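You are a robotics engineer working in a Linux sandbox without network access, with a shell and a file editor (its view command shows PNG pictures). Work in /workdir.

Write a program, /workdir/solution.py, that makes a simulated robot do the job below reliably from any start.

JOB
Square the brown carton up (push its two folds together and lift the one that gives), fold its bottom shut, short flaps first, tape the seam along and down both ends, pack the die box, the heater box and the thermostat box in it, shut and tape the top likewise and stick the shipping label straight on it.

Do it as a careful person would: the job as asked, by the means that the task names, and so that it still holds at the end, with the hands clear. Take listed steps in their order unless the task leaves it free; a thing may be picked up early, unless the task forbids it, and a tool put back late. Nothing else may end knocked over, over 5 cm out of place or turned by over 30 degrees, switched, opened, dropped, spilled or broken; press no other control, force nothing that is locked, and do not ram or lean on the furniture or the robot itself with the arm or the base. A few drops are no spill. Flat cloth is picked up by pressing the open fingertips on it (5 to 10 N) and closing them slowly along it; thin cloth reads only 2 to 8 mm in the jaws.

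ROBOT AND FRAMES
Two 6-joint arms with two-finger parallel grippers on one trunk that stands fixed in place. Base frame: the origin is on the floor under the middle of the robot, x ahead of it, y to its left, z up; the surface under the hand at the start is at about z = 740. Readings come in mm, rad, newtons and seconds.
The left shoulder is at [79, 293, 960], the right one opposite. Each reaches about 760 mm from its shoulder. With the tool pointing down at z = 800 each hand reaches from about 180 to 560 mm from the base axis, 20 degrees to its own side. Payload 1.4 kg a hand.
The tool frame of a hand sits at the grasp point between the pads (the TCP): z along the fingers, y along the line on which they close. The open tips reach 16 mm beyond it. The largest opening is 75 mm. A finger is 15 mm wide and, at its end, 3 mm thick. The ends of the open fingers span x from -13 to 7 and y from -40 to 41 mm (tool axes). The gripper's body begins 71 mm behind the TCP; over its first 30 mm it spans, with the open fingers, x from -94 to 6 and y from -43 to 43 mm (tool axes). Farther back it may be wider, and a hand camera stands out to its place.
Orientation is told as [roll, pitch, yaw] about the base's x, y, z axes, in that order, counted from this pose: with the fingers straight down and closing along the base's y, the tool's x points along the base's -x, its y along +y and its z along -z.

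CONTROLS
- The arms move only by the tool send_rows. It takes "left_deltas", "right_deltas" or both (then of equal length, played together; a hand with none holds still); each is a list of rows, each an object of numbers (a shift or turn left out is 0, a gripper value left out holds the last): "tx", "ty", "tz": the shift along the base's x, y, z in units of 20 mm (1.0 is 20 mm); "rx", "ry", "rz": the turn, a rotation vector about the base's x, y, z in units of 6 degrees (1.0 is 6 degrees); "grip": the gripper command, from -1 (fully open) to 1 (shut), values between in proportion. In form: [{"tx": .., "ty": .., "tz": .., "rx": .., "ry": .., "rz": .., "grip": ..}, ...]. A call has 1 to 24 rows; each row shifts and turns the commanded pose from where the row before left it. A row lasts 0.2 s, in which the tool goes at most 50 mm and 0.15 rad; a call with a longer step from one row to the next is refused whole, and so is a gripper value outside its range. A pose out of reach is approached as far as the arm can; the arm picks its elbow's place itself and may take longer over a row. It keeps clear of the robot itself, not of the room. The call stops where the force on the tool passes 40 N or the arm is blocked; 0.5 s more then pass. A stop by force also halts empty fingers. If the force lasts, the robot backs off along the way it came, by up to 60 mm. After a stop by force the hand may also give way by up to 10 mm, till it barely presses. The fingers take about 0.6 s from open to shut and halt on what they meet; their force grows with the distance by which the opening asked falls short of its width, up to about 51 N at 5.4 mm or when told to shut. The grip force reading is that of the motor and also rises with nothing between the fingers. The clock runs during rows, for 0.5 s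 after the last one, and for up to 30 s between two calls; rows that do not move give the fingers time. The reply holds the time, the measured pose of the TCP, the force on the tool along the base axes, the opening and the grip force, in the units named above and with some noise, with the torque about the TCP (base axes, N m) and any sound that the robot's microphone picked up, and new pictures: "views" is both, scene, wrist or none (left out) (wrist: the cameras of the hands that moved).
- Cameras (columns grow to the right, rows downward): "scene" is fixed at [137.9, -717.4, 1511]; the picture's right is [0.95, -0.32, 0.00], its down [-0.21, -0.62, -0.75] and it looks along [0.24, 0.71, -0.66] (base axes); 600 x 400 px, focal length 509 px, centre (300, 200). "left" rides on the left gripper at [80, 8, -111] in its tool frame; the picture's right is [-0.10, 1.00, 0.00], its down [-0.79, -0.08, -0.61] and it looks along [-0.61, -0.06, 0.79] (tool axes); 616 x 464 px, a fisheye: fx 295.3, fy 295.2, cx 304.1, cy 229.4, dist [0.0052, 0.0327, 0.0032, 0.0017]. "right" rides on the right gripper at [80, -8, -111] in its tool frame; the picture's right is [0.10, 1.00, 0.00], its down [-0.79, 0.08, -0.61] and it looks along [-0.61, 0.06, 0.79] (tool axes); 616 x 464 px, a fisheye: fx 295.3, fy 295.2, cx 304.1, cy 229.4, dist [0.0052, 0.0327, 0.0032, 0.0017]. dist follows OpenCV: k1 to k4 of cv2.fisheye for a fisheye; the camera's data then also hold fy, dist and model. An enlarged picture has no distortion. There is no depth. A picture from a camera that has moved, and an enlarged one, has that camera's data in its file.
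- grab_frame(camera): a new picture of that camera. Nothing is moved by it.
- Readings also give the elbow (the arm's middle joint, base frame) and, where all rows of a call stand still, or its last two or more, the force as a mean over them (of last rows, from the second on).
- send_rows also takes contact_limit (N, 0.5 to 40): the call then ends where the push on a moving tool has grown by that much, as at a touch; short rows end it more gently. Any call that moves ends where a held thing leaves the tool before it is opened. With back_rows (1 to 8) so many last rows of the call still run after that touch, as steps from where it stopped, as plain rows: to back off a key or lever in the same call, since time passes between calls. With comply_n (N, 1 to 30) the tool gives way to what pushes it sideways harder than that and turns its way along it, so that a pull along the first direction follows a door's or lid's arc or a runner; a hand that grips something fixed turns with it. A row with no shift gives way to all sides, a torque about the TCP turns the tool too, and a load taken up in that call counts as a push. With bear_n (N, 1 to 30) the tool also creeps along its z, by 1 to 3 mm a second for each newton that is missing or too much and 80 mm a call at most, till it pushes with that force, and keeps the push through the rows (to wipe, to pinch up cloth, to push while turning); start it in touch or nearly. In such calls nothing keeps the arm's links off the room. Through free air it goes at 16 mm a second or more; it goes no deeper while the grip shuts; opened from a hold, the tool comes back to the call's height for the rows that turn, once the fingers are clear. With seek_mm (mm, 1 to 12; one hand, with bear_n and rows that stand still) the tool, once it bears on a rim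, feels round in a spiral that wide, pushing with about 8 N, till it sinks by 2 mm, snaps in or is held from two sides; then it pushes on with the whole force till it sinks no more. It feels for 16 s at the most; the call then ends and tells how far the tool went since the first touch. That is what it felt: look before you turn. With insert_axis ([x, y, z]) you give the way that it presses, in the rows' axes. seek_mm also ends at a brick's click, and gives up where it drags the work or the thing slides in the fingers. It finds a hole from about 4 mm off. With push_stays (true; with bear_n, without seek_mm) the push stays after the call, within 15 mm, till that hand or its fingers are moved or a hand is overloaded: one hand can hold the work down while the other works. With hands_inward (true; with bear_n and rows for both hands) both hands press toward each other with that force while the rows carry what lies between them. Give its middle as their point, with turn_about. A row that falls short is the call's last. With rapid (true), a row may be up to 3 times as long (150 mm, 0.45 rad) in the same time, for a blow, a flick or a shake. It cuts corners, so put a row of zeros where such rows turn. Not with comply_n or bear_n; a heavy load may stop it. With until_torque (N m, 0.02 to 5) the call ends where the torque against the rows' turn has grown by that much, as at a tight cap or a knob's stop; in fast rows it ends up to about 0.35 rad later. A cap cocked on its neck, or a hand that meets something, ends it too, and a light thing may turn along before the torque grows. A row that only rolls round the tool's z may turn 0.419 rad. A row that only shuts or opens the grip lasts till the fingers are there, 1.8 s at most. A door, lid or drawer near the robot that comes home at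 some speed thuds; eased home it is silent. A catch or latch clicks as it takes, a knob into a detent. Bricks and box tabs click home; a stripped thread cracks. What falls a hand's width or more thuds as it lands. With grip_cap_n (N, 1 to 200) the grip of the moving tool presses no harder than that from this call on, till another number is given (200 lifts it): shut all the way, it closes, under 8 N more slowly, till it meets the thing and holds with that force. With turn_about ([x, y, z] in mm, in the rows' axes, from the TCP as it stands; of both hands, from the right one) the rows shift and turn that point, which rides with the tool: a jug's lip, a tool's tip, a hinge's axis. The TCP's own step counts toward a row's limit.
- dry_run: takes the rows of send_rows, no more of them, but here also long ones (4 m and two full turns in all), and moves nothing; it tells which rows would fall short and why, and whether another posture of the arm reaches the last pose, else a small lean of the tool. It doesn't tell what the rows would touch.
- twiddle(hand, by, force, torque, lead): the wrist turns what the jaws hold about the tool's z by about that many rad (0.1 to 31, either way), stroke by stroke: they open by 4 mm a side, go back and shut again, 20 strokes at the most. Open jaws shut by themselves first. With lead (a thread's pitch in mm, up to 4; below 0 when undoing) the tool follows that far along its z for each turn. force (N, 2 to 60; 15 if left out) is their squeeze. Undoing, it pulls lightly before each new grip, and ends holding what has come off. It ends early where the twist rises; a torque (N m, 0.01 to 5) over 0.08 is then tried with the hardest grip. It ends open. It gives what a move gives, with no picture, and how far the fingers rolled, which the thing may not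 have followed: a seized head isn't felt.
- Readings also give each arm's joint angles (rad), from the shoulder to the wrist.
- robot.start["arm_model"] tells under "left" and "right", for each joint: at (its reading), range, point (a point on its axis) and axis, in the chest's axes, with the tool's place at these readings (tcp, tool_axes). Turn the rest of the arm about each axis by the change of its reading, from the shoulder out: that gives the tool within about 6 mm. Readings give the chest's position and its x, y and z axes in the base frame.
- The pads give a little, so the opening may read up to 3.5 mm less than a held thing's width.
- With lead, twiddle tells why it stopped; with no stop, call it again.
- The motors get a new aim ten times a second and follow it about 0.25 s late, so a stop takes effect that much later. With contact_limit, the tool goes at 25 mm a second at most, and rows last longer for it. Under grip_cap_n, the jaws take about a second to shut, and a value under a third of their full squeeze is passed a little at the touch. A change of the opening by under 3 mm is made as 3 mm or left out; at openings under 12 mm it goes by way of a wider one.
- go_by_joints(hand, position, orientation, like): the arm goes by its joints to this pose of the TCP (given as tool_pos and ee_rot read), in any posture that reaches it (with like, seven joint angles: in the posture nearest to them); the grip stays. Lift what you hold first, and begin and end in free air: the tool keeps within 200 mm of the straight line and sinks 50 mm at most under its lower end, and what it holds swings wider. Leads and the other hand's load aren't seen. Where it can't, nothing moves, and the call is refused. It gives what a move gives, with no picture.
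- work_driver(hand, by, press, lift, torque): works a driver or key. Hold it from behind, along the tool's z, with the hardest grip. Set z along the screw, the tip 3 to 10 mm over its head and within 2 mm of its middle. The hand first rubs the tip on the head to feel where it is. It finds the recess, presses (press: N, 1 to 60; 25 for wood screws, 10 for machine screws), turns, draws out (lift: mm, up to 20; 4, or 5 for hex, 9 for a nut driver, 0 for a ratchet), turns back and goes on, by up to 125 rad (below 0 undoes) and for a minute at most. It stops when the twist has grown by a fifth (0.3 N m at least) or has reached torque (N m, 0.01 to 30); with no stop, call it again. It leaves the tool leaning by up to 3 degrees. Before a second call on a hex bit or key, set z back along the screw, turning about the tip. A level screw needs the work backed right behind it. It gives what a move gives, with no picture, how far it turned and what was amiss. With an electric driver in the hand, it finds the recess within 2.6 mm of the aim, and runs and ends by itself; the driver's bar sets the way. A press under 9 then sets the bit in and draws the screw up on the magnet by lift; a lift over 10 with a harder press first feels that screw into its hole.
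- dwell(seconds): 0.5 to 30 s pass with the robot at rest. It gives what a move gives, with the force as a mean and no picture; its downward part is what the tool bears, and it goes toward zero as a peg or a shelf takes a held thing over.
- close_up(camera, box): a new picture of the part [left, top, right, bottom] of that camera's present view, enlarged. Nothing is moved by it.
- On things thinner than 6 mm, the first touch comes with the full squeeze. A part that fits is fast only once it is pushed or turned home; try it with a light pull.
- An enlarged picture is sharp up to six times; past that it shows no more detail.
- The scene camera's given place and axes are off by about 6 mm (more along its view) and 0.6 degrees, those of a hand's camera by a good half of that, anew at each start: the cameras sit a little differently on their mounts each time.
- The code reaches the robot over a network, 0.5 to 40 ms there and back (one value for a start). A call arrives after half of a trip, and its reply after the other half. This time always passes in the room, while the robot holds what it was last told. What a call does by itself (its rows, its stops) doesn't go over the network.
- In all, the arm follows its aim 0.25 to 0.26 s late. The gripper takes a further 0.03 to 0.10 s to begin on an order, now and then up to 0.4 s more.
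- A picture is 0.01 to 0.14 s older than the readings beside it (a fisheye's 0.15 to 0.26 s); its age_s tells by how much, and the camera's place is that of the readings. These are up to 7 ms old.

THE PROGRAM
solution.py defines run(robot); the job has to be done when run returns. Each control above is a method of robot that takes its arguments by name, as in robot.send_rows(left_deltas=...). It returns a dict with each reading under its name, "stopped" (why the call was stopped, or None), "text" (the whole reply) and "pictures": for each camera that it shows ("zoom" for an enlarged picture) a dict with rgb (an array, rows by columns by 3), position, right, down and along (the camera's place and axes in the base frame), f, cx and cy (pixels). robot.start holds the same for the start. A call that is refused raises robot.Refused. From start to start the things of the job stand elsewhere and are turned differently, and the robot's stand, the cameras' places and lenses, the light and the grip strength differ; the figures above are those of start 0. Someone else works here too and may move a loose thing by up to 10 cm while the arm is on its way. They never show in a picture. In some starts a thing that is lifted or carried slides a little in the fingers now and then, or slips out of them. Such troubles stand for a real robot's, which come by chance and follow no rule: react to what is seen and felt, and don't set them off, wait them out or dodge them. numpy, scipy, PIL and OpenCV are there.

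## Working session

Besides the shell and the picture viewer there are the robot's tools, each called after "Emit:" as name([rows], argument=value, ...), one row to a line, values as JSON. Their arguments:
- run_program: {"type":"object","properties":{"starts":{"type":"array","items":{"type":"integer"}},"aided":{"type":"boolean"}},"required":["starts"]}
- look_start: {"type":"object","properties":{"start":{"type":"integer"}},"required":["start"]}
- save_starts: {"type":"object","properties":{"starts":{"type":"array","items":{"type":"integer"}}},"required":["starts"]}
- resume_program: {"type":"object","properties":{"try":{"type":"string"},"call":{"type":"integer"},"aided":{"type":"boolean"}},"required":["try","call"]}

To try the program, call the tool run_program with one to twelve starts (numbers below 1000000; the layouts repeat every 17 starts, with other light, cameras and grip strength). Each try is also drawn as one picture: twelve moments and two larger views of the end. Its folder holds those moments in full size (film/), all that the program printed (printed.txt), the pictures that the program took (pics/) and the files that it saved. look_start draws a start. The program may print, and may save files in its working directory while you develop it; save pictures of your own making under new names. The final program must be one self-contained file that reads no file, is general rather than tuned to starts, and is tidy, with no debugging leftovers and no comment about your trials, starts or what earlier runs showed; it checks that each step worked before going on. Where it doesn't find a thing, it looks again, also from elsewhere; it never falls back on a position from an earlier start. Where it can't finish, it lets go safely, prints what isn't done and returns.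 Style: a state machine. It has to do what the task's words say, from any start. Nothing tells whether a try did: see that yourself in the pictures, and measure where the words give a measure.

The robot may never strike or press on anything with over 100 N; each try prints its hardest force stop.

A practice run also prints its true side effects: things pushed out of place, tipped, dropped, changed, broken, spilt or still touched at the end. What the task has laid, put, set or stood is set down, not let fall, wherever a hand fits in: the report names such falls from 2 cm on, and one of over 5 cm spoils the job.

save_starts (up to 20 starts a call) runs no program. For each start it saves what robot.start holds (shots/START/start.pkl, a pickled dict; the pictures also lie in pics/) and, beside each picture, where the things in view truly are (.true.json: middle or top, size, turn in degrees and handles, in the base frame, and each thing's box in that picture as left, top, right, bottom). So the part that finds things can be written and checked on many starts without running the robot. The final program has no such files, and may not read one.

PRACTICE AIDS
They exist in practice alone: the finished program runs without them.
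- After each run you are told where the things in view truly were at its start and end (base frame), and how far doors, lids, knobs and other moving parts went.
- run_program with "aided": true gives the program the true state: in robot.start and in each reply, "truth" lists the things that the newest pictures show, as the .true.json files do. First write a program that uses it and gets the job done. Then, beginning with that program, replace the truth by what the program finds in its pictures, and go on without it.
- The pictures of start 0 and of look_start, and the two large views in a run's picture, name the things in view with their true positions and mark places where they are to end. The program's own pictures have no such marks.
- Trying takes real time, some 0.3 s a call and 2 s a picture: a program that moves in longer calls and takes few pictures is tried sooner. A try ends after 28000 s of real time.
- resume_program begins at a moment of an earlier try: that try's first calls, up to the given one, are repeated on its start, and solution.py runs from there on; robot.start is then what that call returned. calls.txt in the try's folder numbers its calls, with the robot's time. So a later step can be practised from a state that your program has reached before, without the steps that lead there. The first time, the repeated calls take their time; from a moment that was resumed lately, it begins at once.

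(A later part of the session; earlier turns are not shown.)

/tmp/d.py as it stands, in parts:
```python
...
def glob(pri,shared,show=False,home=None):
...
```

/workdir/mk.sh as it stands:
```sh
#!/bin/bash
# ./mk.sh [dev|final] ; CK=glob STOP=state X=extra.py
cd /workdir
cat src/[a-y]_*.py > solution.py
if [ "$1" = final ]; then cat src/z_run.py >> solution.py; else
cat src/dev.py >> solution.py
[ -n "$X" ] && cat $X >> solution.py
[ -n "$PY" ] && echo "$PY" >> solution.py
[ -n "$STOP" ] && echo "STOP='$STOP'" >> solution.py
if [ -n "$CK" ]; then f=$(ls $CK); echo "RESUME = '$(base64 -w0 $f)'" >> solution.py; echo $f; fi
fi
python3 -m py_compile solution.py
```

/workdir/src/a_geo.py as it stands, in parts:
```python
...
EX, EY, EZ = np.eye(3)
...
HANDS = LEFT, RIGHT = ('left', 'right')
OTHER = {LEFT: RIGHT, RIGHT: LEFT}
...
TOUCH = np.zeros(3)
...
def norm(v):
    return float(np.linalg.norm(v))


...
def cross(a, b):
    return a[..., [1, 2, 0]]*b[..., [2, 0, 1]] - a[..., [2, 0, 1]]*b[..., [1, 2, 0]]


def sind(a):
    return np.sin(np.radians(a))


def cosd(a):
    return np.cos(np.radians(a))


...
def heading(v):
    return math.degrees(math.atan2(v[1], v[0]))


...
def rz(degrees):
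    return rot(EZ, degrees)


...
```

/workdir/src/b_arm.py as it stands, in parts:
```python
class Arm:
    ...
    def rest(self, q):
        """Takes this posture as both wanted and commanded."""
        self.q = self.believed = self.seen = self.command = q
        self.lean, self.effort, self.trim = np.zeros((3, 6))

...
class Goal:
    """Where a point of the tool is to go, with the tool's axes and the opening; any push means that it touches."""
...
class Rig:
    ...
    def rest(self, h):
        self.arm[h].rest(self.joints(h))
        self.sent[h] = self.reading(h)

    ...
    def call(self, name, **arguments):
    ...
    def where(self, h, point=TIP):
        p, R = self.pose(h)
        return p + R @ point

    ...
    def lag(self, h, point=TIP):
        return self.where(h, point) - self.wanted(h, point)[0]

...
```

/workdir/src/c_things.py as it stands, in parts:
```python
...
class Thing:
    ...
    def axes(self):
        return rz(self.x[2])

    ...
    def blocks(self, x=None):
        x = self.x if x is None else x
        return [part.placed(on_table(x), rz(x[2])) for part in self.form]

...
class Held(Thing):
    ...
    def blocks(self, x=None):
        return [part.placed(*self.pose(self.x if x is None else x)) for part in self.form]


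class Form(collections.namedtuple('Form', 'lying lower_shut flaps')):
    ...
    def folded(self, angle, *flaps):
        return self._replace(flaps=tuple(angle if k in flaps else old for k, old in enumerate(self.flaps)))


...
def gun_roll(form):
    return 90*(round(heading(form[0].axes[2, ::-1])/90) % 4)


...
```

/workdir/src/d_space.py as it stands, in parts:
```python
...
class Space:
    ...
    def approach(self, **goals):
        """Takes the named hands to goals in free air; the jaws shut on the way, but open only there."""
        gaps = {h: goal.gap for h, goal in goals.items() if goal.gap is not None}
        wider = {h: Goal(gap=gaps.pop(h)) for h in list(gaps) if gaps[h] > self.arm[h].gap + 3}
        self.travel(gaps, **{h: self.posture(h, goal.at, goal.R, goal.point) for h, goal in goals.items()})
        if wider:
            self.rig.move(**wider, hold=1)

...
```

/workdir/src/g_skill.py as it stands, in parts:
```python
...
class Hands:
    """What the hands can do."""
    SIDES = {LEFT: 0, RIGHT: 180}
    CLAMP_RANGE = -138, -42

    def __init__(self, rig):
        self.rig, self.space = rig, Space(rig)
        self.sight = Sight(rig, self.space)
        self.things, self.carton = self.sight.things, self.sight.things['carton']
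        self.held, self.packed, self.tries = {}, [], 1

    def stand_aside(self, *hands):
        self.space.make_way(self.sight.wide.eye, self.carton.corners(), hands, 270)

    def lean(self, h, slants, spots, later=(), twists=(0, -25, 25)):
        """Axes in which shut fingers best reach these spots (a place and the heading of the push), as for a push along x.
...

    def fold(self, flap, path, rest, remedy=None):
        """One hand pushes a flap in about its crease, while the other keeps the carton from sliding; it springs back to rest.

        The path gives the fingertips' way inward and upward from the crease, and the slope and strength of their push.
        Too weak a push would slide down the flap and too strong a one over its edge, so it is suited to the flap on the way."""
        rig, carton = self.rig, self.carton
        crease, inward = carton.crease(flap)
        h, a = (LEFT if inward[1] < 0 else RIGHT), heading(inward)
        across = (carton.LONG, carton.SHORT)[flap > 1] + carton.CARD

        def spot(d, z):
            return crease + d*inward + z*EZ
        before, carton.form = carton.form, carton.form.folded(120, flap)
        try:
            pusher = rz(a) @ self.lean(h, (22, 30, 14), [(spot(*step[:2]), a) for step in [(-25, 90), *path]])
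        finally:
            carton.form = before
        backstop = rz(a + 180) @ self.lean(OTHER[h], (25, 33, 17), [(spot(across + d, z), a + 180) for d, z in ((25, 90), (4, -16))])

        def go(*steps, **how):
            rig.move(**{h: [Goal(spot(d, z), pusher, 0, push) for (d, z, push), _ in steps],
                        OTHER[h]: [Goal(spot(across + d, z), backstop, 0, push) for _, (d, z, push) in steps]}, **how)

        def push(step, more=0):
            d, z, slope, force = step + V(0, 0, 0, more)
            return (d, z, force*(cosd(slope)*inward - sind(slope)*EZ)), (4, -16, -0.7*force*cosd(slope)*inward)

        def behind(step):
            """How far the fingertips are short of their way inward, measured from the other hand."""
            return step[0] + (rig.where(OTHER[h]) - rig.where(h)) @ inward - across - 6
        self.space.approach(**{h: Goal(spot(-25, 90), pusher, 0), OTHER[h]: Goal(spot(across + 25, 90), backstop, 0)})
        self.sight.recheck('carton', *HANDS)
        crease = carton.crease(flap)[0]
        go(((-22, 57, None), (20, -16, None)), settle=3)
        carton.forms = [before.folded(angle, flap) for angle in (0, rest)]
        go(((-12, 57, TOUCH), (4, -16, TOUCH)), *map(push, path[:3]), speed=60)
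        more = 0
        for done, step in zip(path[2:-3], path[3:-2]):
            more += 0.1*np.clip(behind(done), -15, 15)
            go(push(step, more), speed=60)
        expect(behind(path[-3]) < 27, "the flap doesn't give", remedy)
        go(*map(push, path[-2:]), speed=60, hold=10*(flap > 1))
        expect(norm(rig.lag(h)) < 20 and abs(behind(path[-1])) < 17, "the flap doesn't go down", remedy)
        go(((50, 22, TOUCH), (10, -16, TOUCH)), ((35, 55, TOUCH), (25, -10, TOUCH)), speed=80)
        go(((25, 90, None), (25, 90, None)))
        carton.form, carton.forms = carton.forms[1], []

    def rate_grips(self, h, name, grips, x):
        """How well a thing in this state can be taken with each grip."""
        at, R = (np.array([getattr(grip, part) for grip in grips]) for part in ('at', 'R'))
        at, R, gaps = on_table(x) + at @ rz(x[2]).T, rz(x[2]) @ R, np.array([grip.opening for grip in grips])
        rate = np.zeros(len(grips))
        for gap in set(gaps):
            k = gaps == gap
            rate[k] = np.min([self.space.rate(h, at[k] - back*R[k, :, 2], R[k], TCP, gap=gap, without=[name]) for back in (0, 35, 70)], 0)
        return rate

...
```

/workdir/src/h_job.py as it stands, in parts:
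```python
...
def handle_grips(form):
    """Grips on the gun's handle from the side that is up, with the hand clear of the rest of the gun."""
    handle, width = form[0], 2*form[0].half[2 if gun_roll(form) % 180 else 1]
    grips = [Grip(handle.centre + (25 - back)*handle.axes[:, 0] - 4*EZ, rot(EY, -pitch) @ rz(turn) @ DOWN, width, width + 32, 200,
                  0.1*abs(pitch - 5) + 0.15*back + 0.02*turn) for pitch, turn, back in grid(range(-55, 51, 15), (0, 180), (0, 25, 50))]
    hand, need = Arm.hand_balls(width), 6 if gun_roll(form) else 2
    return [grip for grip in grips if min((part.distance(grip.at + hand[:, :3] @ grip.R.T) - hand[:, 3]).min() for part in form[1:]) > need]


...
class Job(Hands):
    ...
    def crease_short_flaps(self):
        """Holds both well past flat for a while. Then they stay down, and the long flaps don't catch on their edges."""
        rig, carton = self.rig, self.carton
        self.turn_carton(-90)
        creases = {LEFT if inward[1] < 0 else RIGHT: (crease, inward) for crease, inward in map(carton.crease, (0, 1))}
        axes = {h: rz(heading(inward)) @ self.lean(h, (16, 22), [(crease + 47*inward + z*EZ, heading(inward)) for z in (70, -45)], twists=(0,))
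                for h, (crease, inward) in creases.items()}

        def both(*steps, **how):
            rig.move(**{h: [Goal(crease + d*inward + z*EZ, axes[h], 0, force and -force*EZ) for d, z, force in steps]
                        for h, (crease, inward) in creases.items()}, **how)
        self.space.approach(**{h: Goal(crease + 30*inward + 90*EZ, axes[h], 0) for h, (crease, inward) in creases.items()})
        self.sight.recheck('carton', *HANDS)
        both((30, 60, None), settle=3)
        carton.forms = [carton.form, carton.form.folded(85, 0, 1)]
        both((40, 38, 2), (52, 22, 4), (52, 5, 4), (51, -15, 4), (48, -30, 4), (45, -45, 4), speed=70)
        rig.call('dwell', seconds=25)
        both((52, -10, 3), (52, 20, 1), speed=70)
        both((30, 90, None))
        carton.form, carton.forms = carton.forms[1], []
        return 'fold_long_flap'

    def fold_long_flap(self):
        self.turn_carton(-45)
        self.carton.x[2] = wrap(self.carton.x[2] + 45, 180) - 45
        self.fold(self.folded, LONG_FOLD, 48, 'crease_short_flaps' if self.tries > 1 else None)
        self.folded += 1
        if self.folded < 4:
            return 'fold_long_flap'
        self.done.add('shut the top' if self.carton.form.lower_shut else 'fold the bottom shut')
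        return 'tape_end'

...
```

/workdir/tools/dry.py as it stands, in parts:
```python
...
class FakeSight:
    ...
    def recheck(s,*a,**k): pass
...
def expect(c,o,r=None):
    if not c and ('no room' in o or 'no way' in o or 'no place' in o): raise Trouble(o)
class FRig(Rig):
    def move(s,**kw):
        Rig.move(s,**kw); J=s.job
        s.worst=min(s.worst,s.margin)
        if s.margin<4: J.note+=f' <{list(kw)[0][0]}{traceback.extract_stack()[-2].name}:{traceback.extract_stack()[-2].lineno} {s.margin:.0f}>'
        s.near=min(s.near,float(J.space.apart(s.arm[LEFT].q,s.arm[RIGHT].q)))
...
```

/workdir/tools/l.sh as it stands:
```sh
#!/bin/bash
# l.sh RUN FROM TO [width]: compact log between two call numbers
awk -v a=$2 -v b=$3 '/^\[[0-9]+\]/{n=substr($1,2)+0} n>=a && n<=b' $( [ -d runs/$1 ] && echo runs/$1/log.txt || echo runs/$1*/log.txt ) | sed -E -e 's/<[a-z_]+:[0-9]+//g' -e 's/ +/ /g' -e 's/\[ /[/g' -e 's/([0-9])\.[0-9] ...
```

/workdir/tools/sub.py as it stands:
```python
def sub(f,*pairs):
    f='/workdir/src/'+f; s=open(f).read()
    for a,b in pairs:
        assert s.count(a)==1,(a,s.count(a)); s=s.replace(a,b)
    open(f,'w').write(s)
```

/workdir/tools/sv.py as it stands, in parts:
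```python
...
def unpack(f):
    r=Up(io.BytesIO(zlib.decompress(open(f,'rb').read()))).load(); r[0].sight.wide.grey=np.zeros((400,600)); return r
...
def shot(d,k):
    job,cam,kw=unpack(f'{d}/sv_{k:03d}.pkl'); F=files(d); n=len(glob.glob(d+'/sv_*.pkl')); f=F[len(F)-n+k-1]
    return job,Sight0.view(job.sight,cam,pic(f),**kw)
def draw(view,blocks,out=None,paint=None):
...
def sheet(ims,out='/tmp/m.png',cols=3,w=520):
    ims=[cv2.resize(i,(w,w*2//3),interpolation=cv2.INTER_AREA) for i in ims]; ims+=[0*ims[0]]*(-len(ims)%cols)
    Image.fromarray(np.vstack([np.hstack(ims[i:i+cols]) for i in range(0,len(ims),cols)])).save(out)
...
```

```bash
cd /workdir && tools/l.sh 103 366 425 130 | grep -E "LOCATE|RECHECK|drag:17(38|39|4)|grasp:150|TROUBLE|take|put|leave|let_go" | cut -c1-120; cat > /tmp/a.py <<'EOF'
exec(open('/workdir/tools/sv.py').read())
d='runs/103_start21'; n=len(glob.glob(d+'/sv_*')); print(n)
ims=[]
for k in [k for k in range(1,n)][:6]:
    job,v=shot(d,k); j2=unpack(f'{d}/sv_{k+1:03d}.pkl')[0]; g=j2.things['tape gun']; print(k,gun_roll(g.form),np.degrees(np.arcsin(g.form[0].axes[2,0])).round(),g.x)
    ims.append(draw(v,g.blocks()))
sheet(ims,cols=3,w=440)
EOF
python3 /tmp/a.py
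```

```text
 LOCATE tape gun x=[569 -314 163] err=[2 -6 -3]
 RECHECK tape gun x=[571 -311 166] err=[4 -2 0] m0 s0 n74
[376] t634 grasp:1503<bring_gun | r [659 -334 823] e[0 -1 1] r0 F[-7 1 0] g34
[377] t635 grasp:1505<bring_gun | r [660 -335 824] e[0 -1 2 ] r0 F[-6 1 0] g61
TROUBLE the tape gun isn't in the fingers ['ready_gun:1809', 'bring_gun:1799', 'move_gun:1781', 'take:1516', 'grasp:1506
 LOCATE tape gun x=[569 -314 162] err=[2 -6 -3]
 RECHECK tape gun x=[568 -312 165] err=[1 -4 -1] m0 s0 n74
[386] t658 grasp:1503<bring_gun | r [654 -334 824] e[-1 2 2] r1 F[-5 0 1] g34
[387] t660 grasp:1505<bring_gun | r [655 -334 825] e[-1 2 2] r1 F[-5 0 0] g61
TROUBLE the tape gun isn't in the fingers ['ready_gun:1809', 'bring_gun:1799', 'move_gun:1781', 'take:1516', 'grasp:1506
 LOCATE tape gun x=[569 -315 162] err=[2 -6 -3]
 RECHECK tape gun x=[567 -315 165] err=[0 -7 -1] m0 s0 n68
[397] t688 grasp:1503<bring_gun | r [657 -338 825] e[2 1 2] r1 F[-6 0 -1] g34
[398] t690 grasp:1505<bring_gun | r [657 -338 825] e[2 1 3] r0 F[-3 0 2] g61
TROUBLE the tape gun isn't in the fingers ['ready_gun:1809', 'bring_gun:1799', 'move_gun:1781', 'take:1516', 'grasp:1506
 LOCATE tape gun x=[592 -326 156] err=[1 -7 -5]
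 RECHECK tape gun x=[589 -322 159] err=[-1 -2 -1] m0 s0 n16
[411] t722 drag:1738<ready | r [484 -309 900] e[1 2 3] r1 F[0 0 -1] g0
 LOCATE tape gun x=[570 -312 168] err=[3 -5 -2]
 RECHECK tape gun x=[572 -310 170] err=[5 -3 0] m0 s0 n74
[421] t748 grasp:1503<bring_gun | r [662 -325 824] e[0 1 1] r1 F[-5 1 0] g34
[422] t749 grasp:1505<bring_gun | r [662 -325 824] e[0 1 1] r0 F[-5 1 0] g61
TROUBLE the tape gun isn't in the fingers ['ready_gun:1809', 'bring_gun:1799', 'move_gun:1781', 'take:1516', 'grasp:1506
10
1 270 -8.0 [ 569.3 -314.   162.8]
2 270 -3.0 [ 571.2 -310.7  165.6]
3 270 -8.0 [ 569.5 -314.1  162.3]
4 270 -3.0 [ 568.4 -312.5  164.8]
5 270 -8.0 [ 569.4 -314.6  162.1]
6 270 -3.0 [ 566.9 -315.1  164.5]
```

View /tmp/m.png

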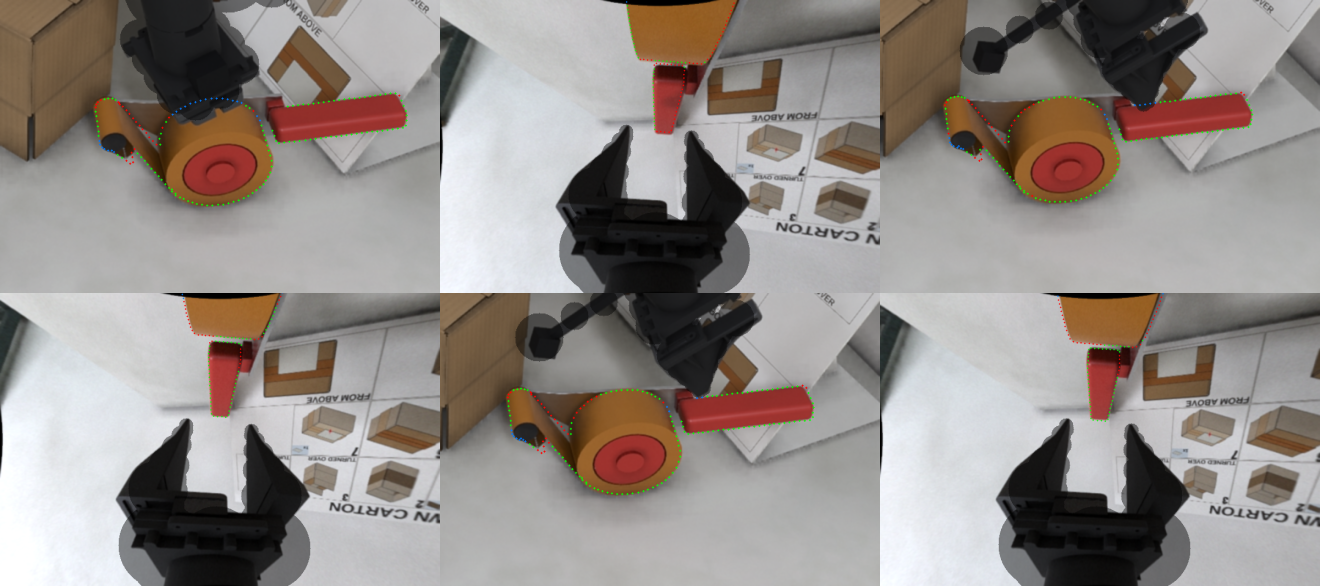

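```bash
cd /workdir && python3 - <<'EOF'
exec(open('tools/sub.py').read())
sub('h_job.py',("handle, width = form[0], 2*form[0].half[2 if gun_roll(form) % 180 else 1]","handle, width = form[0], 32 if gun_roll(form) % 180 else 22"),
("width, width + 32, 200,","width, width + 30, 200,"))
EOF
grep -E "===|TROUBLE|pic#.* scene" runs/102_start30/log.txt | awk '/fold_short/{p=1} p' | cut -c1-100 | head -40; cat tools/flapstat.py | head -30
```

```text
=== fold_short_flap call 127 t224
[128] pic#29 scene C[338,-145,861]y-66t90 lw=71
[140] pic#32 scene C[345,-121,861]y-88t90
=== fold_short_flap call 150 t257
[152] pic#35 scene C[346,-126,861]y-88t90 lb=54 lw=89
=== crease_short_flaps call 162 t276
[163] pic#38 scene C[345,-125,861]y-88t90 lb=54 lw=88 rb=57
=== fold_long_flap call 172 t312
[174] pic#41 scene C[345,-124,861]y-88t90 lb=85 lw=88 rb=83
[185] pic#44 scene C[366,-169,861]y-46t90 lb=85 lw=87 rb=83
=== fold_long_flap call 201 t357
[203] pic#47 scene C[372,-166,861]y-46t90 fb=50 rb=85
TROUBLE the flap doesn't give ['fold_long_flap:2074', 'fold:1478', 'expect:30']
=== fold_long_flap call 213 t373
[215] pic#50 scene C[366,-173,861]y-43t90 fb=49 lb=88 lw=88 rb=85
TROUBLE the flap doesn't give ['fold_long_flap:2074', 'fold:1478', 'expect:30']
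=== crease_short_flaps call 225 t388
[227] pic#53 scene C[353,-184,861]y-40t90 fb=48 lb=88 lw=88 rb=85
[239] pic#56 scene C[347,-119,861]y-91t90 fb=48 lb=88 lw=87 rb=84
=== fold_long_flap call 249 t452
[250] pic#59 scene C[325,-92,861]y-106t90 fb=53 kb=-9 lb=89 lw=88 rb=85
[261] pic#62 scene C[367,-172,861]y-45t90 fb=53 kb=-9 lb=89 lw=87 rb=85
TROUBLE the flap doesn't give ['fold_long_flap:2074', 'fold:1478', 'expect:30']
=== crease_short_flaps call 272 t485
[274] pic#65 scene C[357,-177,861]y-45t90 fb=52 kb=3 lb=88 lw=88 rb=85
[287] pic#68 scene C[347,-119,861]y-90t90 fb=52 kb=3 lb=89 lw=87 rb=85
=== fold_long_flap call 296 t548
[297] pic#71 scene C[332,-88,861]y-107t90 fb=54 lb=89 lw=87 rb=85
[308] pic#74 scene C[365,-170,861]y-46t90 fb=53 lb=89 lw=87 rb=85
TROUBLE the flap doesn't go down ['fold_long_flap:2074', 'fold:1480', 'expect:30']
=== crease_short_flaps call 320 t583
[322] pic#77 scene C[371,-138,861]y-44t90 fb=50 kb=51 lb=88 lw=88 rb=88
[336] pic#80 scene C[346,-120,861]y-89t90 fb=50 kb=50 lb=89 lw=87 rb=89
=== fold_long_flap call 347 t651
[349] pic#83 scene C[354,-123,861]y-90t90 fb=49 ft=-3 kb=51 kt=8 lb=88 lw=87 rb=89
[360] pic#86 scene C[365,-173,861]y-45t90 fb=49 ft=-3 kb=50 lb=89 lw=87 rb=89
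TROUBLE the flap doesn't go down ['fold_long_flap:2074', 'fold:1480', 'expect:30']
=== crease_short_flaps call 373 t690
[375] pic#89 scene C[392,-147,861]y-44t90 fb=43 ft=-4 kb=51 kt=9 lb=88 lw=87 rb=89
[389] pic#92 scene C[348,-121,861]y-89t90 fb=46 ft=-4 kb=50 kt=8 lb=88 lw=87 rb=89
import glob,re,sys
for d in sorted(glob.glob('runs/*_start*')):
    if int(d[5:8])<int(sys.argv[1]): continue
    try: L=open(d+'/log.txt').read().split('\n')
    except: continue
    out=[];want=False
    for l in L:
        if l.startswith('=== fold_long_flap'): want=True; out.append('|')
        elif want and 'pic#' in l and 'scene' in l and 'lw=' in l:
            v=dict(re.findall(r'(\w\w)=(-?\d+)',l)); top='792' in l or '793' in l
            out.append(('T' if top else 'B')+'/'.join(v.get(k,'?') for k in (('lt','rt') if top else ('lb','rb')))+' s'+v['lw']); want=False
        elif l.startswith('TROUBLE') and 'flap' in l: out.append('JAM')
    if out: print(d[5:],' '.join(out))
```

```bash
cd /workdir && python3 tools/flapstat.py 88 | sed -e 's/_start/_/' | cut -c1-150; tools/l.sh 102_start30 162 171 200 | grep crease_short
```

```text
089_15 | B84/84 s87 | B87/86 s89 | T84/82 s88 | T87/86 s89
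089_6 | B85/83 s88 | B88/85 s88 | T84/82 s89 | T87/86 s89
093_15 | B85/84 s87 | B88/85 s88 | T84/82 s89 | T87/86 s89
093_16 | B85/84 s87 | B88/85 s88 | T84/82 s88 | T87/86 s89
093_2 | B85/84 s88 | B88/86 s89 | T84/82 s89 | T87/86 s89
093_9 | B85/84 s88 | B88/85 s88 | T84/82 s88 | T87/86 s89
095_12 | B85/83 s88 | B88/85 s88 | T84/82 s89 | T87/86 s89
095_18 | B84/84 s87 | B88/86 s89
095_7 | B85/84 s87 | B88/86 s89 | T84/82 s88 | T87/86 s89
095_8 | B84/84 s87 | JAM | B88/85 s88 | T84/82 s88 | JAM | T87/86 s89 JAM | T87/85 s89 JAM | T86/84 s89 JAM
096_8 | JAM T87/86 s89 | T88/86 s89 JAM
097_8 |
098_20 | B84/83 s87 | B88/86 s88 | T84/82 s88 | T87/86 s89
098_21 | B85/84 s87 | B88/85 s88
098_22 | B85/84 s87 | B88/85 s88
098_23 | B85/84 s87 | B88/85 s88
098_25 | B85/83 s88 | B88/85 s88
098_27 | B86/84 s87 | B88/85 s88 | T84/82 s88 | T87/86 s89
098_28 | B85/85 s87 | B88/86 s88
098_30 | B85/83 s88 | B86/86 s90
102_21 | B85/83 s87 | B88/85 s88
102_22 | B85/83 s87 | B88/86 s88
102_30 | B85/83 s88 | JAM | B88/85 s88 JAM | B89/85 s88 JAM | B89/85 s87 JAM | B88/89 s87 JAM | B88/88 s88
102_8 | B84/84 s88 | B87/87 s89 | T84/82 s89 | T87/87 s89
=== crease_short_flaps call 162 t276
[164] t278 crease_short_flaps:2060 | l [410 -59 1003] e[-3 -2 4] r1 F[-4 3 -1] g0 | r [418 -200 999] e[0 0 1] r0 F[3 1 1] g0
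[168] t280 crease_short_flaps:2062 | l [414 -57 969] e[1 -1 1] r1 F[3 -2 2] g0 | r [419 -200 968] e[1 0 0] r0 F[-1 0 0] g0
[169] t284 crease_short_flaps:2064 | l [414 -70 860] e[0 0 -3] r0 F[0 -2 3] g0 | r [411 -182 859] e[-6 3 -4] r2 F[0 1 3] g0
[171] t311 crease_short_flaps:2066 | l [413 -73 922] e[0 5 -6 ] r1 F[0 1 -1] g0 | r [414 -180 925] e[-2 -1 -2] r1 F[0 0 -1] g0
```

```bash
cd /workdir && python3 - <<'EOF'
exec(open('tools/sub.py').read())
sub('h_job.py',("""        rig.call('dwell', seconds=25)
""","""        for _ in range(2):
            rig.call('dwell', seconds=30)
"""))
EOF
CK='runs/102_start30/ck_0162_crease_short_flaps.pkl' STOP=tape_end PY="MAXT=2" ./mk.sh;  grep -E "===|TROUBLE" runs/102_start22/log.txt | tail -22 | cut -c1-170
```

```text
runs/102_start30/ck_0162_crease_short_flaps.pkl
=== ready_gun call 299 t477
=== check_tape call 300 t477
TROUBLE shows
TROUBLE the tape isn't on the seam ['check_tape:2138', 'expect:30']
=== tape_end call 302 t481
=== check_tape call 353 t559
=== tape_end call 355 t563
=== check_tape call 427 t676
=== tip_over call 429 t679
=== stand_up call 453 t713
=== find_box call 467 t732
=== pack call 473 t736
=== find_box call 507 t794
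=== ready_box call 510 t798
TROUBLE no free way for the left arm ['ready_box:2186', 'move_box:1901', 'put:1561', 'approach:730', 'travel:719']
=== find_box call 519 t816
=== ready_box call 531 t829
TROUBLE no free way for the left arm ['ready_box:2186', 'move_box:1901', 'put:1561', 'approach:730', 'travel:719']
=== find_box call 540 t843
=== ready_box call 552 t856
TROUBLE no free way for the left arm ['ready_box:2186', 'move_box:1901', 'put:1561', 'approach:730', 'travel:719']
=== find_box call 560 t870
```

Emit:
resume_program(try="102_start30", call=162, aided=true)

```text
start 30: the program ran to its end; ended at 430 s after 67 calls; force stops 0; side effects: none; picture: runs/104_start30/film.png
truly, at the start (base frame, mm): brown carton middle [409.0, -108.0, 742.0], turned -75.0 degrees; die box middle [382.0, 92.0, 760.0], turned -169.0 degrees; brown carton inside top [366.0, -120.0, 813.0], turned -75.0 degrees; heater box middle [477.0, 218.0, 758.0], turned 117.0 degrees; thermostat box middle [521.0, 88.0, 759.0], turned -83.0 degrees; shipping label middle [693.0, 125.0, 815.0], turned -100.0 degrees; brown carton left bottom flap middle [322.0, -100.0, 748.0], turned to 0.0 degrees (shut 90.0, open 0.0); brown carton front bottom flap middle [326.0, -130.0, 742.0], turned to 0.0 degrees (shut 90.0, open 0.0); brown carton left wall middle [402.0, -79.0, 748.0], turned to 2.0 degrees (shut 90.0, open 0.0); brown carton back bottom flap middle [362.0, -265.0, 751.0], turned to 0.0 degrees (shut 90.0, open 0.0); brown carton left top flap middle [481.0, -58.0, 748.0], turned to 0.0 degrees (shut 90.0, open 0.0); brown carton back wall middle [445.0, -243.0, 751.0], turned to 178.0 degrees (shut 90.0, open 0.0); brown carton front top flap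 middle [493.0, -86.0, 742.0], turned to 0.0 degrees (shut 90.0, open 0.0); brown carton back top flap middle [529.0, -221.0, 751.0], turned to 0.0 degrees (shut 90.0, open 0.0); label feeder middle [719.0, 121.0, 777.0], turned -100.0 degrees
truly, at the end (base frame, mm): brown carton middle [365.0, -173.0, 861.0], turned -45.0 degrees; die box middle [364.0, 238.0, 760.0], turned 105.0 degrees; brown carton inside top [416.0, -122.0, 906.0], turned -45.0 degrees; heater box middle [477.0, 218.0, 758.0], turned 117.0 degrees; thermostat box middle [545.0, 296.0, 759.0], turned 91.0 degrees; shipping label middle [693.0, 125.0, 815.0], turned -100.0 degrees; brown carton back bottom flap middle [448.0, -91.0, 935.0], turned to 49.8 degrees (shut 90.0, open 0.0); brown carton front bottom flap middle [384.0, -154.0, 936.0], turned to 48.4 degrees (shut 90.0, open 0.0); brown carton left bottom flap middle [369.0, -76.0, 910.0], turned to 87.2 degrees (shut 90.0, open 0.0); brown carton right bottom flap middle [464.0, -169.0, 910.0], turned to 87.3 degrees (shut 90.0, open 0.0); brown carton back wall middle [468.0, -72.0, 861.0], turned to 90.9 degrees (shut 90.0, open 0.0); brown carton left wall middle [344.0, -51.0, 861.0], turned to 89.1 degrees (shut 90.0, open 0.0); brown carton right wall middle [489.0, -194.0, 861.0], turned to 89.1 degrees (shut 90.0, open 0.0); brown carton back top flap middle [467.0, -72.0, 775.0], turned to 0.8 degrees (shut 90.0, open 0.0); brown carton left top flap middle [344.0, -51.0, 779.0], turned to -0.0 degrees (shut 90.0, open 0.0); brown carton front top flap middle [366.0, -173.0, 775.0], turned to 0.3 degrees (shut 90.0, open 0.0)
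truly, parts that move: brown carton left bottom flap turns from 90 (shut) to 0 (open) degrees: 0 at the start, 0 to 141.1 on the way, 87.2 at the end; brown carton front bottom flap turns from 90 (shut) to 0 (open) degrees: 0 at the start, 0 to 90.3 on the way, 48.4 at the end; brown carton left wall turns from 90 (shut) to 0 (open) degrees: 2 at the start, 2 to 135 on the way, 89.1 at the end; brown carton back bottom flap turns from 90 (shut) to 0 (open) degrees: 0 at the start, 0 to 90.3 on the way, 49.8 at the end; brown carton left top flap turns from 90 (shut) to 0 (open) degrees: 0 at the start, 0 to 0 on the way, -0 at the end; brown carton back wall turns from 90 (shut) to 0 (open) degrees: 178 at the start, 45 to 178 on the way, 90.9 at the end; brown carton front top flap turns from 90 (shut) to 0 (open) degrees: 0 at the start, 0 to 6.8 on the way, 0.3 at the end; brown carton back top flap turns from 90 (shut) to 0 (open) degrees: 0 at the start, -0.7 to 6.5 on the way, 0.8 at the end
fold long flap: the flap doesn't give
Not done: tape the bottom, pack the boxes, shut the top, tape the top, stick the label on straight, put the tape gun back
calls 229 t 430
```

```bash
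cd /workdir && python3 tools/flapstat.py 104; python3 tools/foldstat.py 104 l; python3 tools/foldstat.py 104 r; tools/l.sh 104 162 230 150 | grep -E "crease_short_flaps:206[3-9]|scene|fold:147|TROUBLE" | cut -c1-140
```

```text
104_start30 | B84/83 s88 | JAM | B88/85 s88
104_30 B l(23,58 F6,3 b-1) l(23,53 F8,6 b-1) l(23,46 F10,6 b-0) JAM
104_30 B l(25,55 F8,4 b-6) l(31,52 F8,5 b-6) l(43,43 F6,5 b-6) 
104_30 B r(34,58 F8,2 b-2) r(41,49 F8,3 b-1) r(47,41 F6,3 b-0) 
[163] pic#1 scene C[345,-125,861]y-88t90 lb=54 lw=88 rb=57
[173] t348 crease_short_flaps:2065 | l [411 -73 921] e[-2 5 -7 ] r2 F[0 0 -1] g0 | r [415 -180 927] e[-2 -1 -1] r1 F[1 0 -3] g0
[174] t349 crease_short_flaps:2066 | l [415 -53 1003] e[2 3 5 ] r1 F[0 0 -2] g0 | r [419 -200 1000] e[1 0 2 ] r1 F[0 0 -2] g0
[176] pic#4 scene C[344,-125,861]y-89t90 lb=84 lw=88 rb=83
[186] pic#7 scene C[363,-172,861]y-46t90 lb=84 lw=87 rb=83
[194] t380 fold:1471 | l [471 -76 888] e[-1 0 -8 ] r1 F[6 2 0] g0 | r [382 -155 970] e[5 3 3] r1 F[-6 -5 2] g0
[195] t381 fold:1475 | l [472 -75 888] e[-1 0 -8] r1 F[5 0 -2] g0 | r [389 -150 961] e[3 1 1] r1 F[-7 -4 3] g0
[196] t382 fold:1475 | l [473 -75 888] e[0 0 -8] r1 F[3 2 -1] g0 | r [393 -145 953] e[0 0 0] r0 F[-5 -4 3] g0
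[197] t383 fold:1475 | l [473 -75 888] e[0 0 -8] r1 F[3 1 -1] g0 | r [397 -141 941] e[0 0 -1] r0 F[-3 -3 6] g0
[198] t384 fold:1475 | l [473 -75 888] e[0 0 -8] r1 F[4 0 -1] g0 | r [400 -138 929] e[0 0 -1] r0 F[-2 -2 6] g0
[199] t388 fold:1477 | l [474 -74 888] e[0 0 -7] r1 F[3 0 -2] g0 | r [401 -138 916] e[0 0 1] r1 F[-1 -2 16] g0
[200] t390 fold:1479 | l [487 -62 902] e[-1 -1 0] r0 F[-3 1 0] g0 | r [386 -147 965] e[-1 2 -1] r0 F[1 0 -2] g0
[203] pic#10 scene C[370,-168,861]y-47t90 fb=50 rb=85
[210] t404 fold:1471 | l [464 -87 970] e[3 0 2] r1 F[6 3 3] g0 | r [365 -171 897] e[0 1 1] r0 F[-6 -5 1] g0
[211] t405 fold:1475 | l [464 -87 965] e[12 8 4] r3 F[7 4 6] g0 | r [365 -171 897] e[0 0 1] r0 F[-6 -4 2] g0
[212] t406 fold:1475 | l [466 -88 958] e[20 13 4] r4 F[9 5 6] g0 | r [365 -171 897] e[0 0 1] r0 F[-5 -4 2] g0
[213] t407 fold:1475 | l [466 -87 947] e[25 18 4] r6 F[7 5 6] g0 | r [364 -172 897] e[-1 0 0] r1 F[-6 -5 2] g0
[214] t408 fold:1475 | l [465 -87 934] e[27 21 2] r6 F[4 10 15] g0 | r [361 -175 895] e[-3 -2 0] r2 F[-7 -5 2] g0
TROUBLE the flap doesn't give ['fold_long_flap:2073', 'fold:1476', 'expect:30']
[216] pic#13 scene C[360,-176,861]y-44t90 fb=48 kb=4 lb=88 lw=88 rb=85
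[222] t419 fold:1471 | l [454 -88 967] e[4 3 0] r1 F[8 4 4] g0 | r [363 -178 899] e[5 2 2] r2 F[-6 -5 0] g0
[223] t420 fold:1475 | l [450 -92 964] e[9 8 3] r2 F[7 5 5] g0 | r [363 -178 899] e[5 2 2] r1 F[-7 -3 0] g0
[224] t421 fold:1475 | l [440 -100 955] e[6 6 1] r2 F[5 3 5] g0 | r [363 -178 899] e[6 2 2] r1 F[-7 -4 1] g0
[225] t422 fold:1475 | l [435 -106 945] e[5 4 1] r1 F[2 3 6] g0 | r [363 -178 899] e[6 2 2] r1 F[-5 -4 0] g0
[226] t423 fold:1475 | l [422 -116 928] e[-4 -1 -2] r1 F[1 0 5] g0 | r [364 -178 899] e[6 2 2] r1 F[-4 -1 -1] g0
[227] t427 fold:1477 | l [428 -119 919] e[2 -4 5 ] r2 F[0 0 8] g0 | r [364 -179 899] e[6 1 2] r1 F[-4 -1 0] g0
[228] t429 fold:1479 | l [438 -101 964] e[0 1 -3 ] r1 F[0 0 -2] g0 | r [345 -194 905] e[2 1 2] r1 F[3 0 0] g0
```

```bash
cd /workdir && cat > /tmp/e2.py <<'EOF'
exec(open('tools/sub.py').read())
sub('h_job.py',("""        for _ in range(2):
            rig.call('dwell', seconds=30)
""","""        rig.call('dwell', seconds=25)
"""),
("'crease_short_flaps' if self.tries > 1 else None)","'crease_short_flaps' if self.tries > 1 and self.folded == 2 else None)"))
s=open('src/g_skill.py').read()
def cut(a,b):
    i=s.index(a); j=s.index(b,i); return s[i:j]
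sub('g_skill.py',(cut("    def fold(self","    def rate_grips"),'''    def fold(self, flap, path, rest, remedy=None):
        """One hand pushes a flap in about its crease, while the other keeps the carton from sliding; it springs back to rest.

        The path gives the fingertips' way inward and upward from the crease, and the slope and strength of their push.
        Too weak a push would slide down the flap and too strong a one over its edge, so it is suited to the flap on the way.
        The other hand stays behind the far wall; for the last flap it holds the far one down, lest the short ones jam between them."""
        rig, carton, last = self.rig, self.carton, flap == 3
        crease, inward = carton.crease(flap)
        h, a = (LEFT if inward[1] < 0 else RIGHT), heading(inward)
        across = (carton.LONG, carton.SHORT)[flap > 1] + carton.CARD
        above, before, *way, stay = self.HOLDING if last else self.BACKING

        def spot(d, z, far=False):
            return crease + (across - d if far else d)*inward + z*EZ + 30*far*last*cross(EZ, inward)
        form, carton.form = carton.form, carton.form.folded(120, *range(flap - last, flap + 1))
        try:
            pusher = rz(a) @ self.lean(h, (22, 30, 14), [(spot(*step[:2]), a) for step in [(-25, 90), *path]])
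            holder = rz(a + 180) @ self.lean(OTHER[h], (25, 33, 17), [(spot(*step[:2], True), a + 180) for step in (above, stay)])
        finally:
            carton.form = form

        def go(*steps, **how):
            rig.move(**{h: [Goal(spot(d, z), pusher, 0, push) for (d, z, push), _ in steps],
                        OTHER[h]: [Goal(spot(d, z, True), holder, 0, push) for _, (d, z, push) in steps]}, **how)

        def push(step, more=0):
            d, z, slope, force = step
            force = force*(slope > form.flaps[flap] - 8) + more
            return (d, z, force*(cosd(slope)*inward - sind(slope)*EZ)), (*stay[:2], -0.7*force*cosd(slope)*inward - stay[2]*EZ)

        def behind(step):
            """How far the fingertips are short of their way inward, measured from the other hand."""
            return step[0] + (rig.where(OTHER[h]) - rig.where(h)) @ inward - across + stay[0] - 2
        self.space.approach(**{h: Goal(spot(-25, 90), pusher, 0), OTHER[h]: Goal(spot(*above, True), holder, 0)})
        self.sight.recheck('carton', *HANDS)
        crease = carton.crease(flap)[0]
        go(((-22, 57, None), (*before, None)), settle=3)
        carton.forms = [form.folded(angle, flap) for angle in (rest, 0, rest/2)]
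        go(*[((-12, 57, TOUCH), (d, z, -force*EZ)) for d, z, force in (*way, stay)], *map(push, path[:3]), speed=60)
        more = 0
        for done, step in zip(path[2:-3], path[3:-2]):
            more += 0.1*np.clip(behind(done), -15, 15)
            go(push(step, more), speed=60)
        expect(behind(path[-3]) < 27, "the flap doesn't give", remedy)
        go(*map(push, path[-2:]), speed=60, hold=10*(flap > 1))
        expect(norm(rig.lag(h)) < 20 and abs(behind(path[-1])) < 17, "the flap doesn't go down", remedy)
        go(((50, 22, TOUCH), (*(way or [stay])[-1][:2], TOUCH)), ((35, 55, TOUCH), (*before, TOUCH)), speed=80)
        go(((25, 90, None), (*above, None)))
        carton.form, carton.forms = carton.forms[0], []

'''),
("""    CLAMP_RANGE = -138, -42
""","""    CLAMP_RANGE = -138, -42
    BACKING = (-25, 90), (-20, -16), (-4, -16, 0)
    HOLDING = (5, 90), (15, 58), (30, 35, 2), (37, 17, 6), (38, 2, 12)
"""))
EOF
python3 /tmp/e2.py; python3 tools/dry.py 13 8 | grep -o "fold_lap[^;]*;\|TROUBLE[^;]*;" | tr '\n' ' '; ls runs/104_start30/ck*; CK='runs/104_start30/ck_0201*' STOP=tape_end PY="MAXT=2" ./mk.sh
```

```text
fold_lap m27; fold_lap m34 a50; fold_lap m28; fold_lap m42 a49; fold_lap m27; fold_lap m34 a50; fold_lap m28; fold_lap m42 a49; runs/104_start30/ck_0162_crease_short_flaps.pkl
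runs/104_start30/ck_0174_fold_long_flap.pkl
runs/104_start30/ck_0201_fold_long_flap.pkl
runs/104_start30/ck_0214_fold_long_flap.pkl
runs/104_start30/ck_0229_tape_end.pkl
runs/104_start30/ck_0201_fold_long_flap.pkl
```

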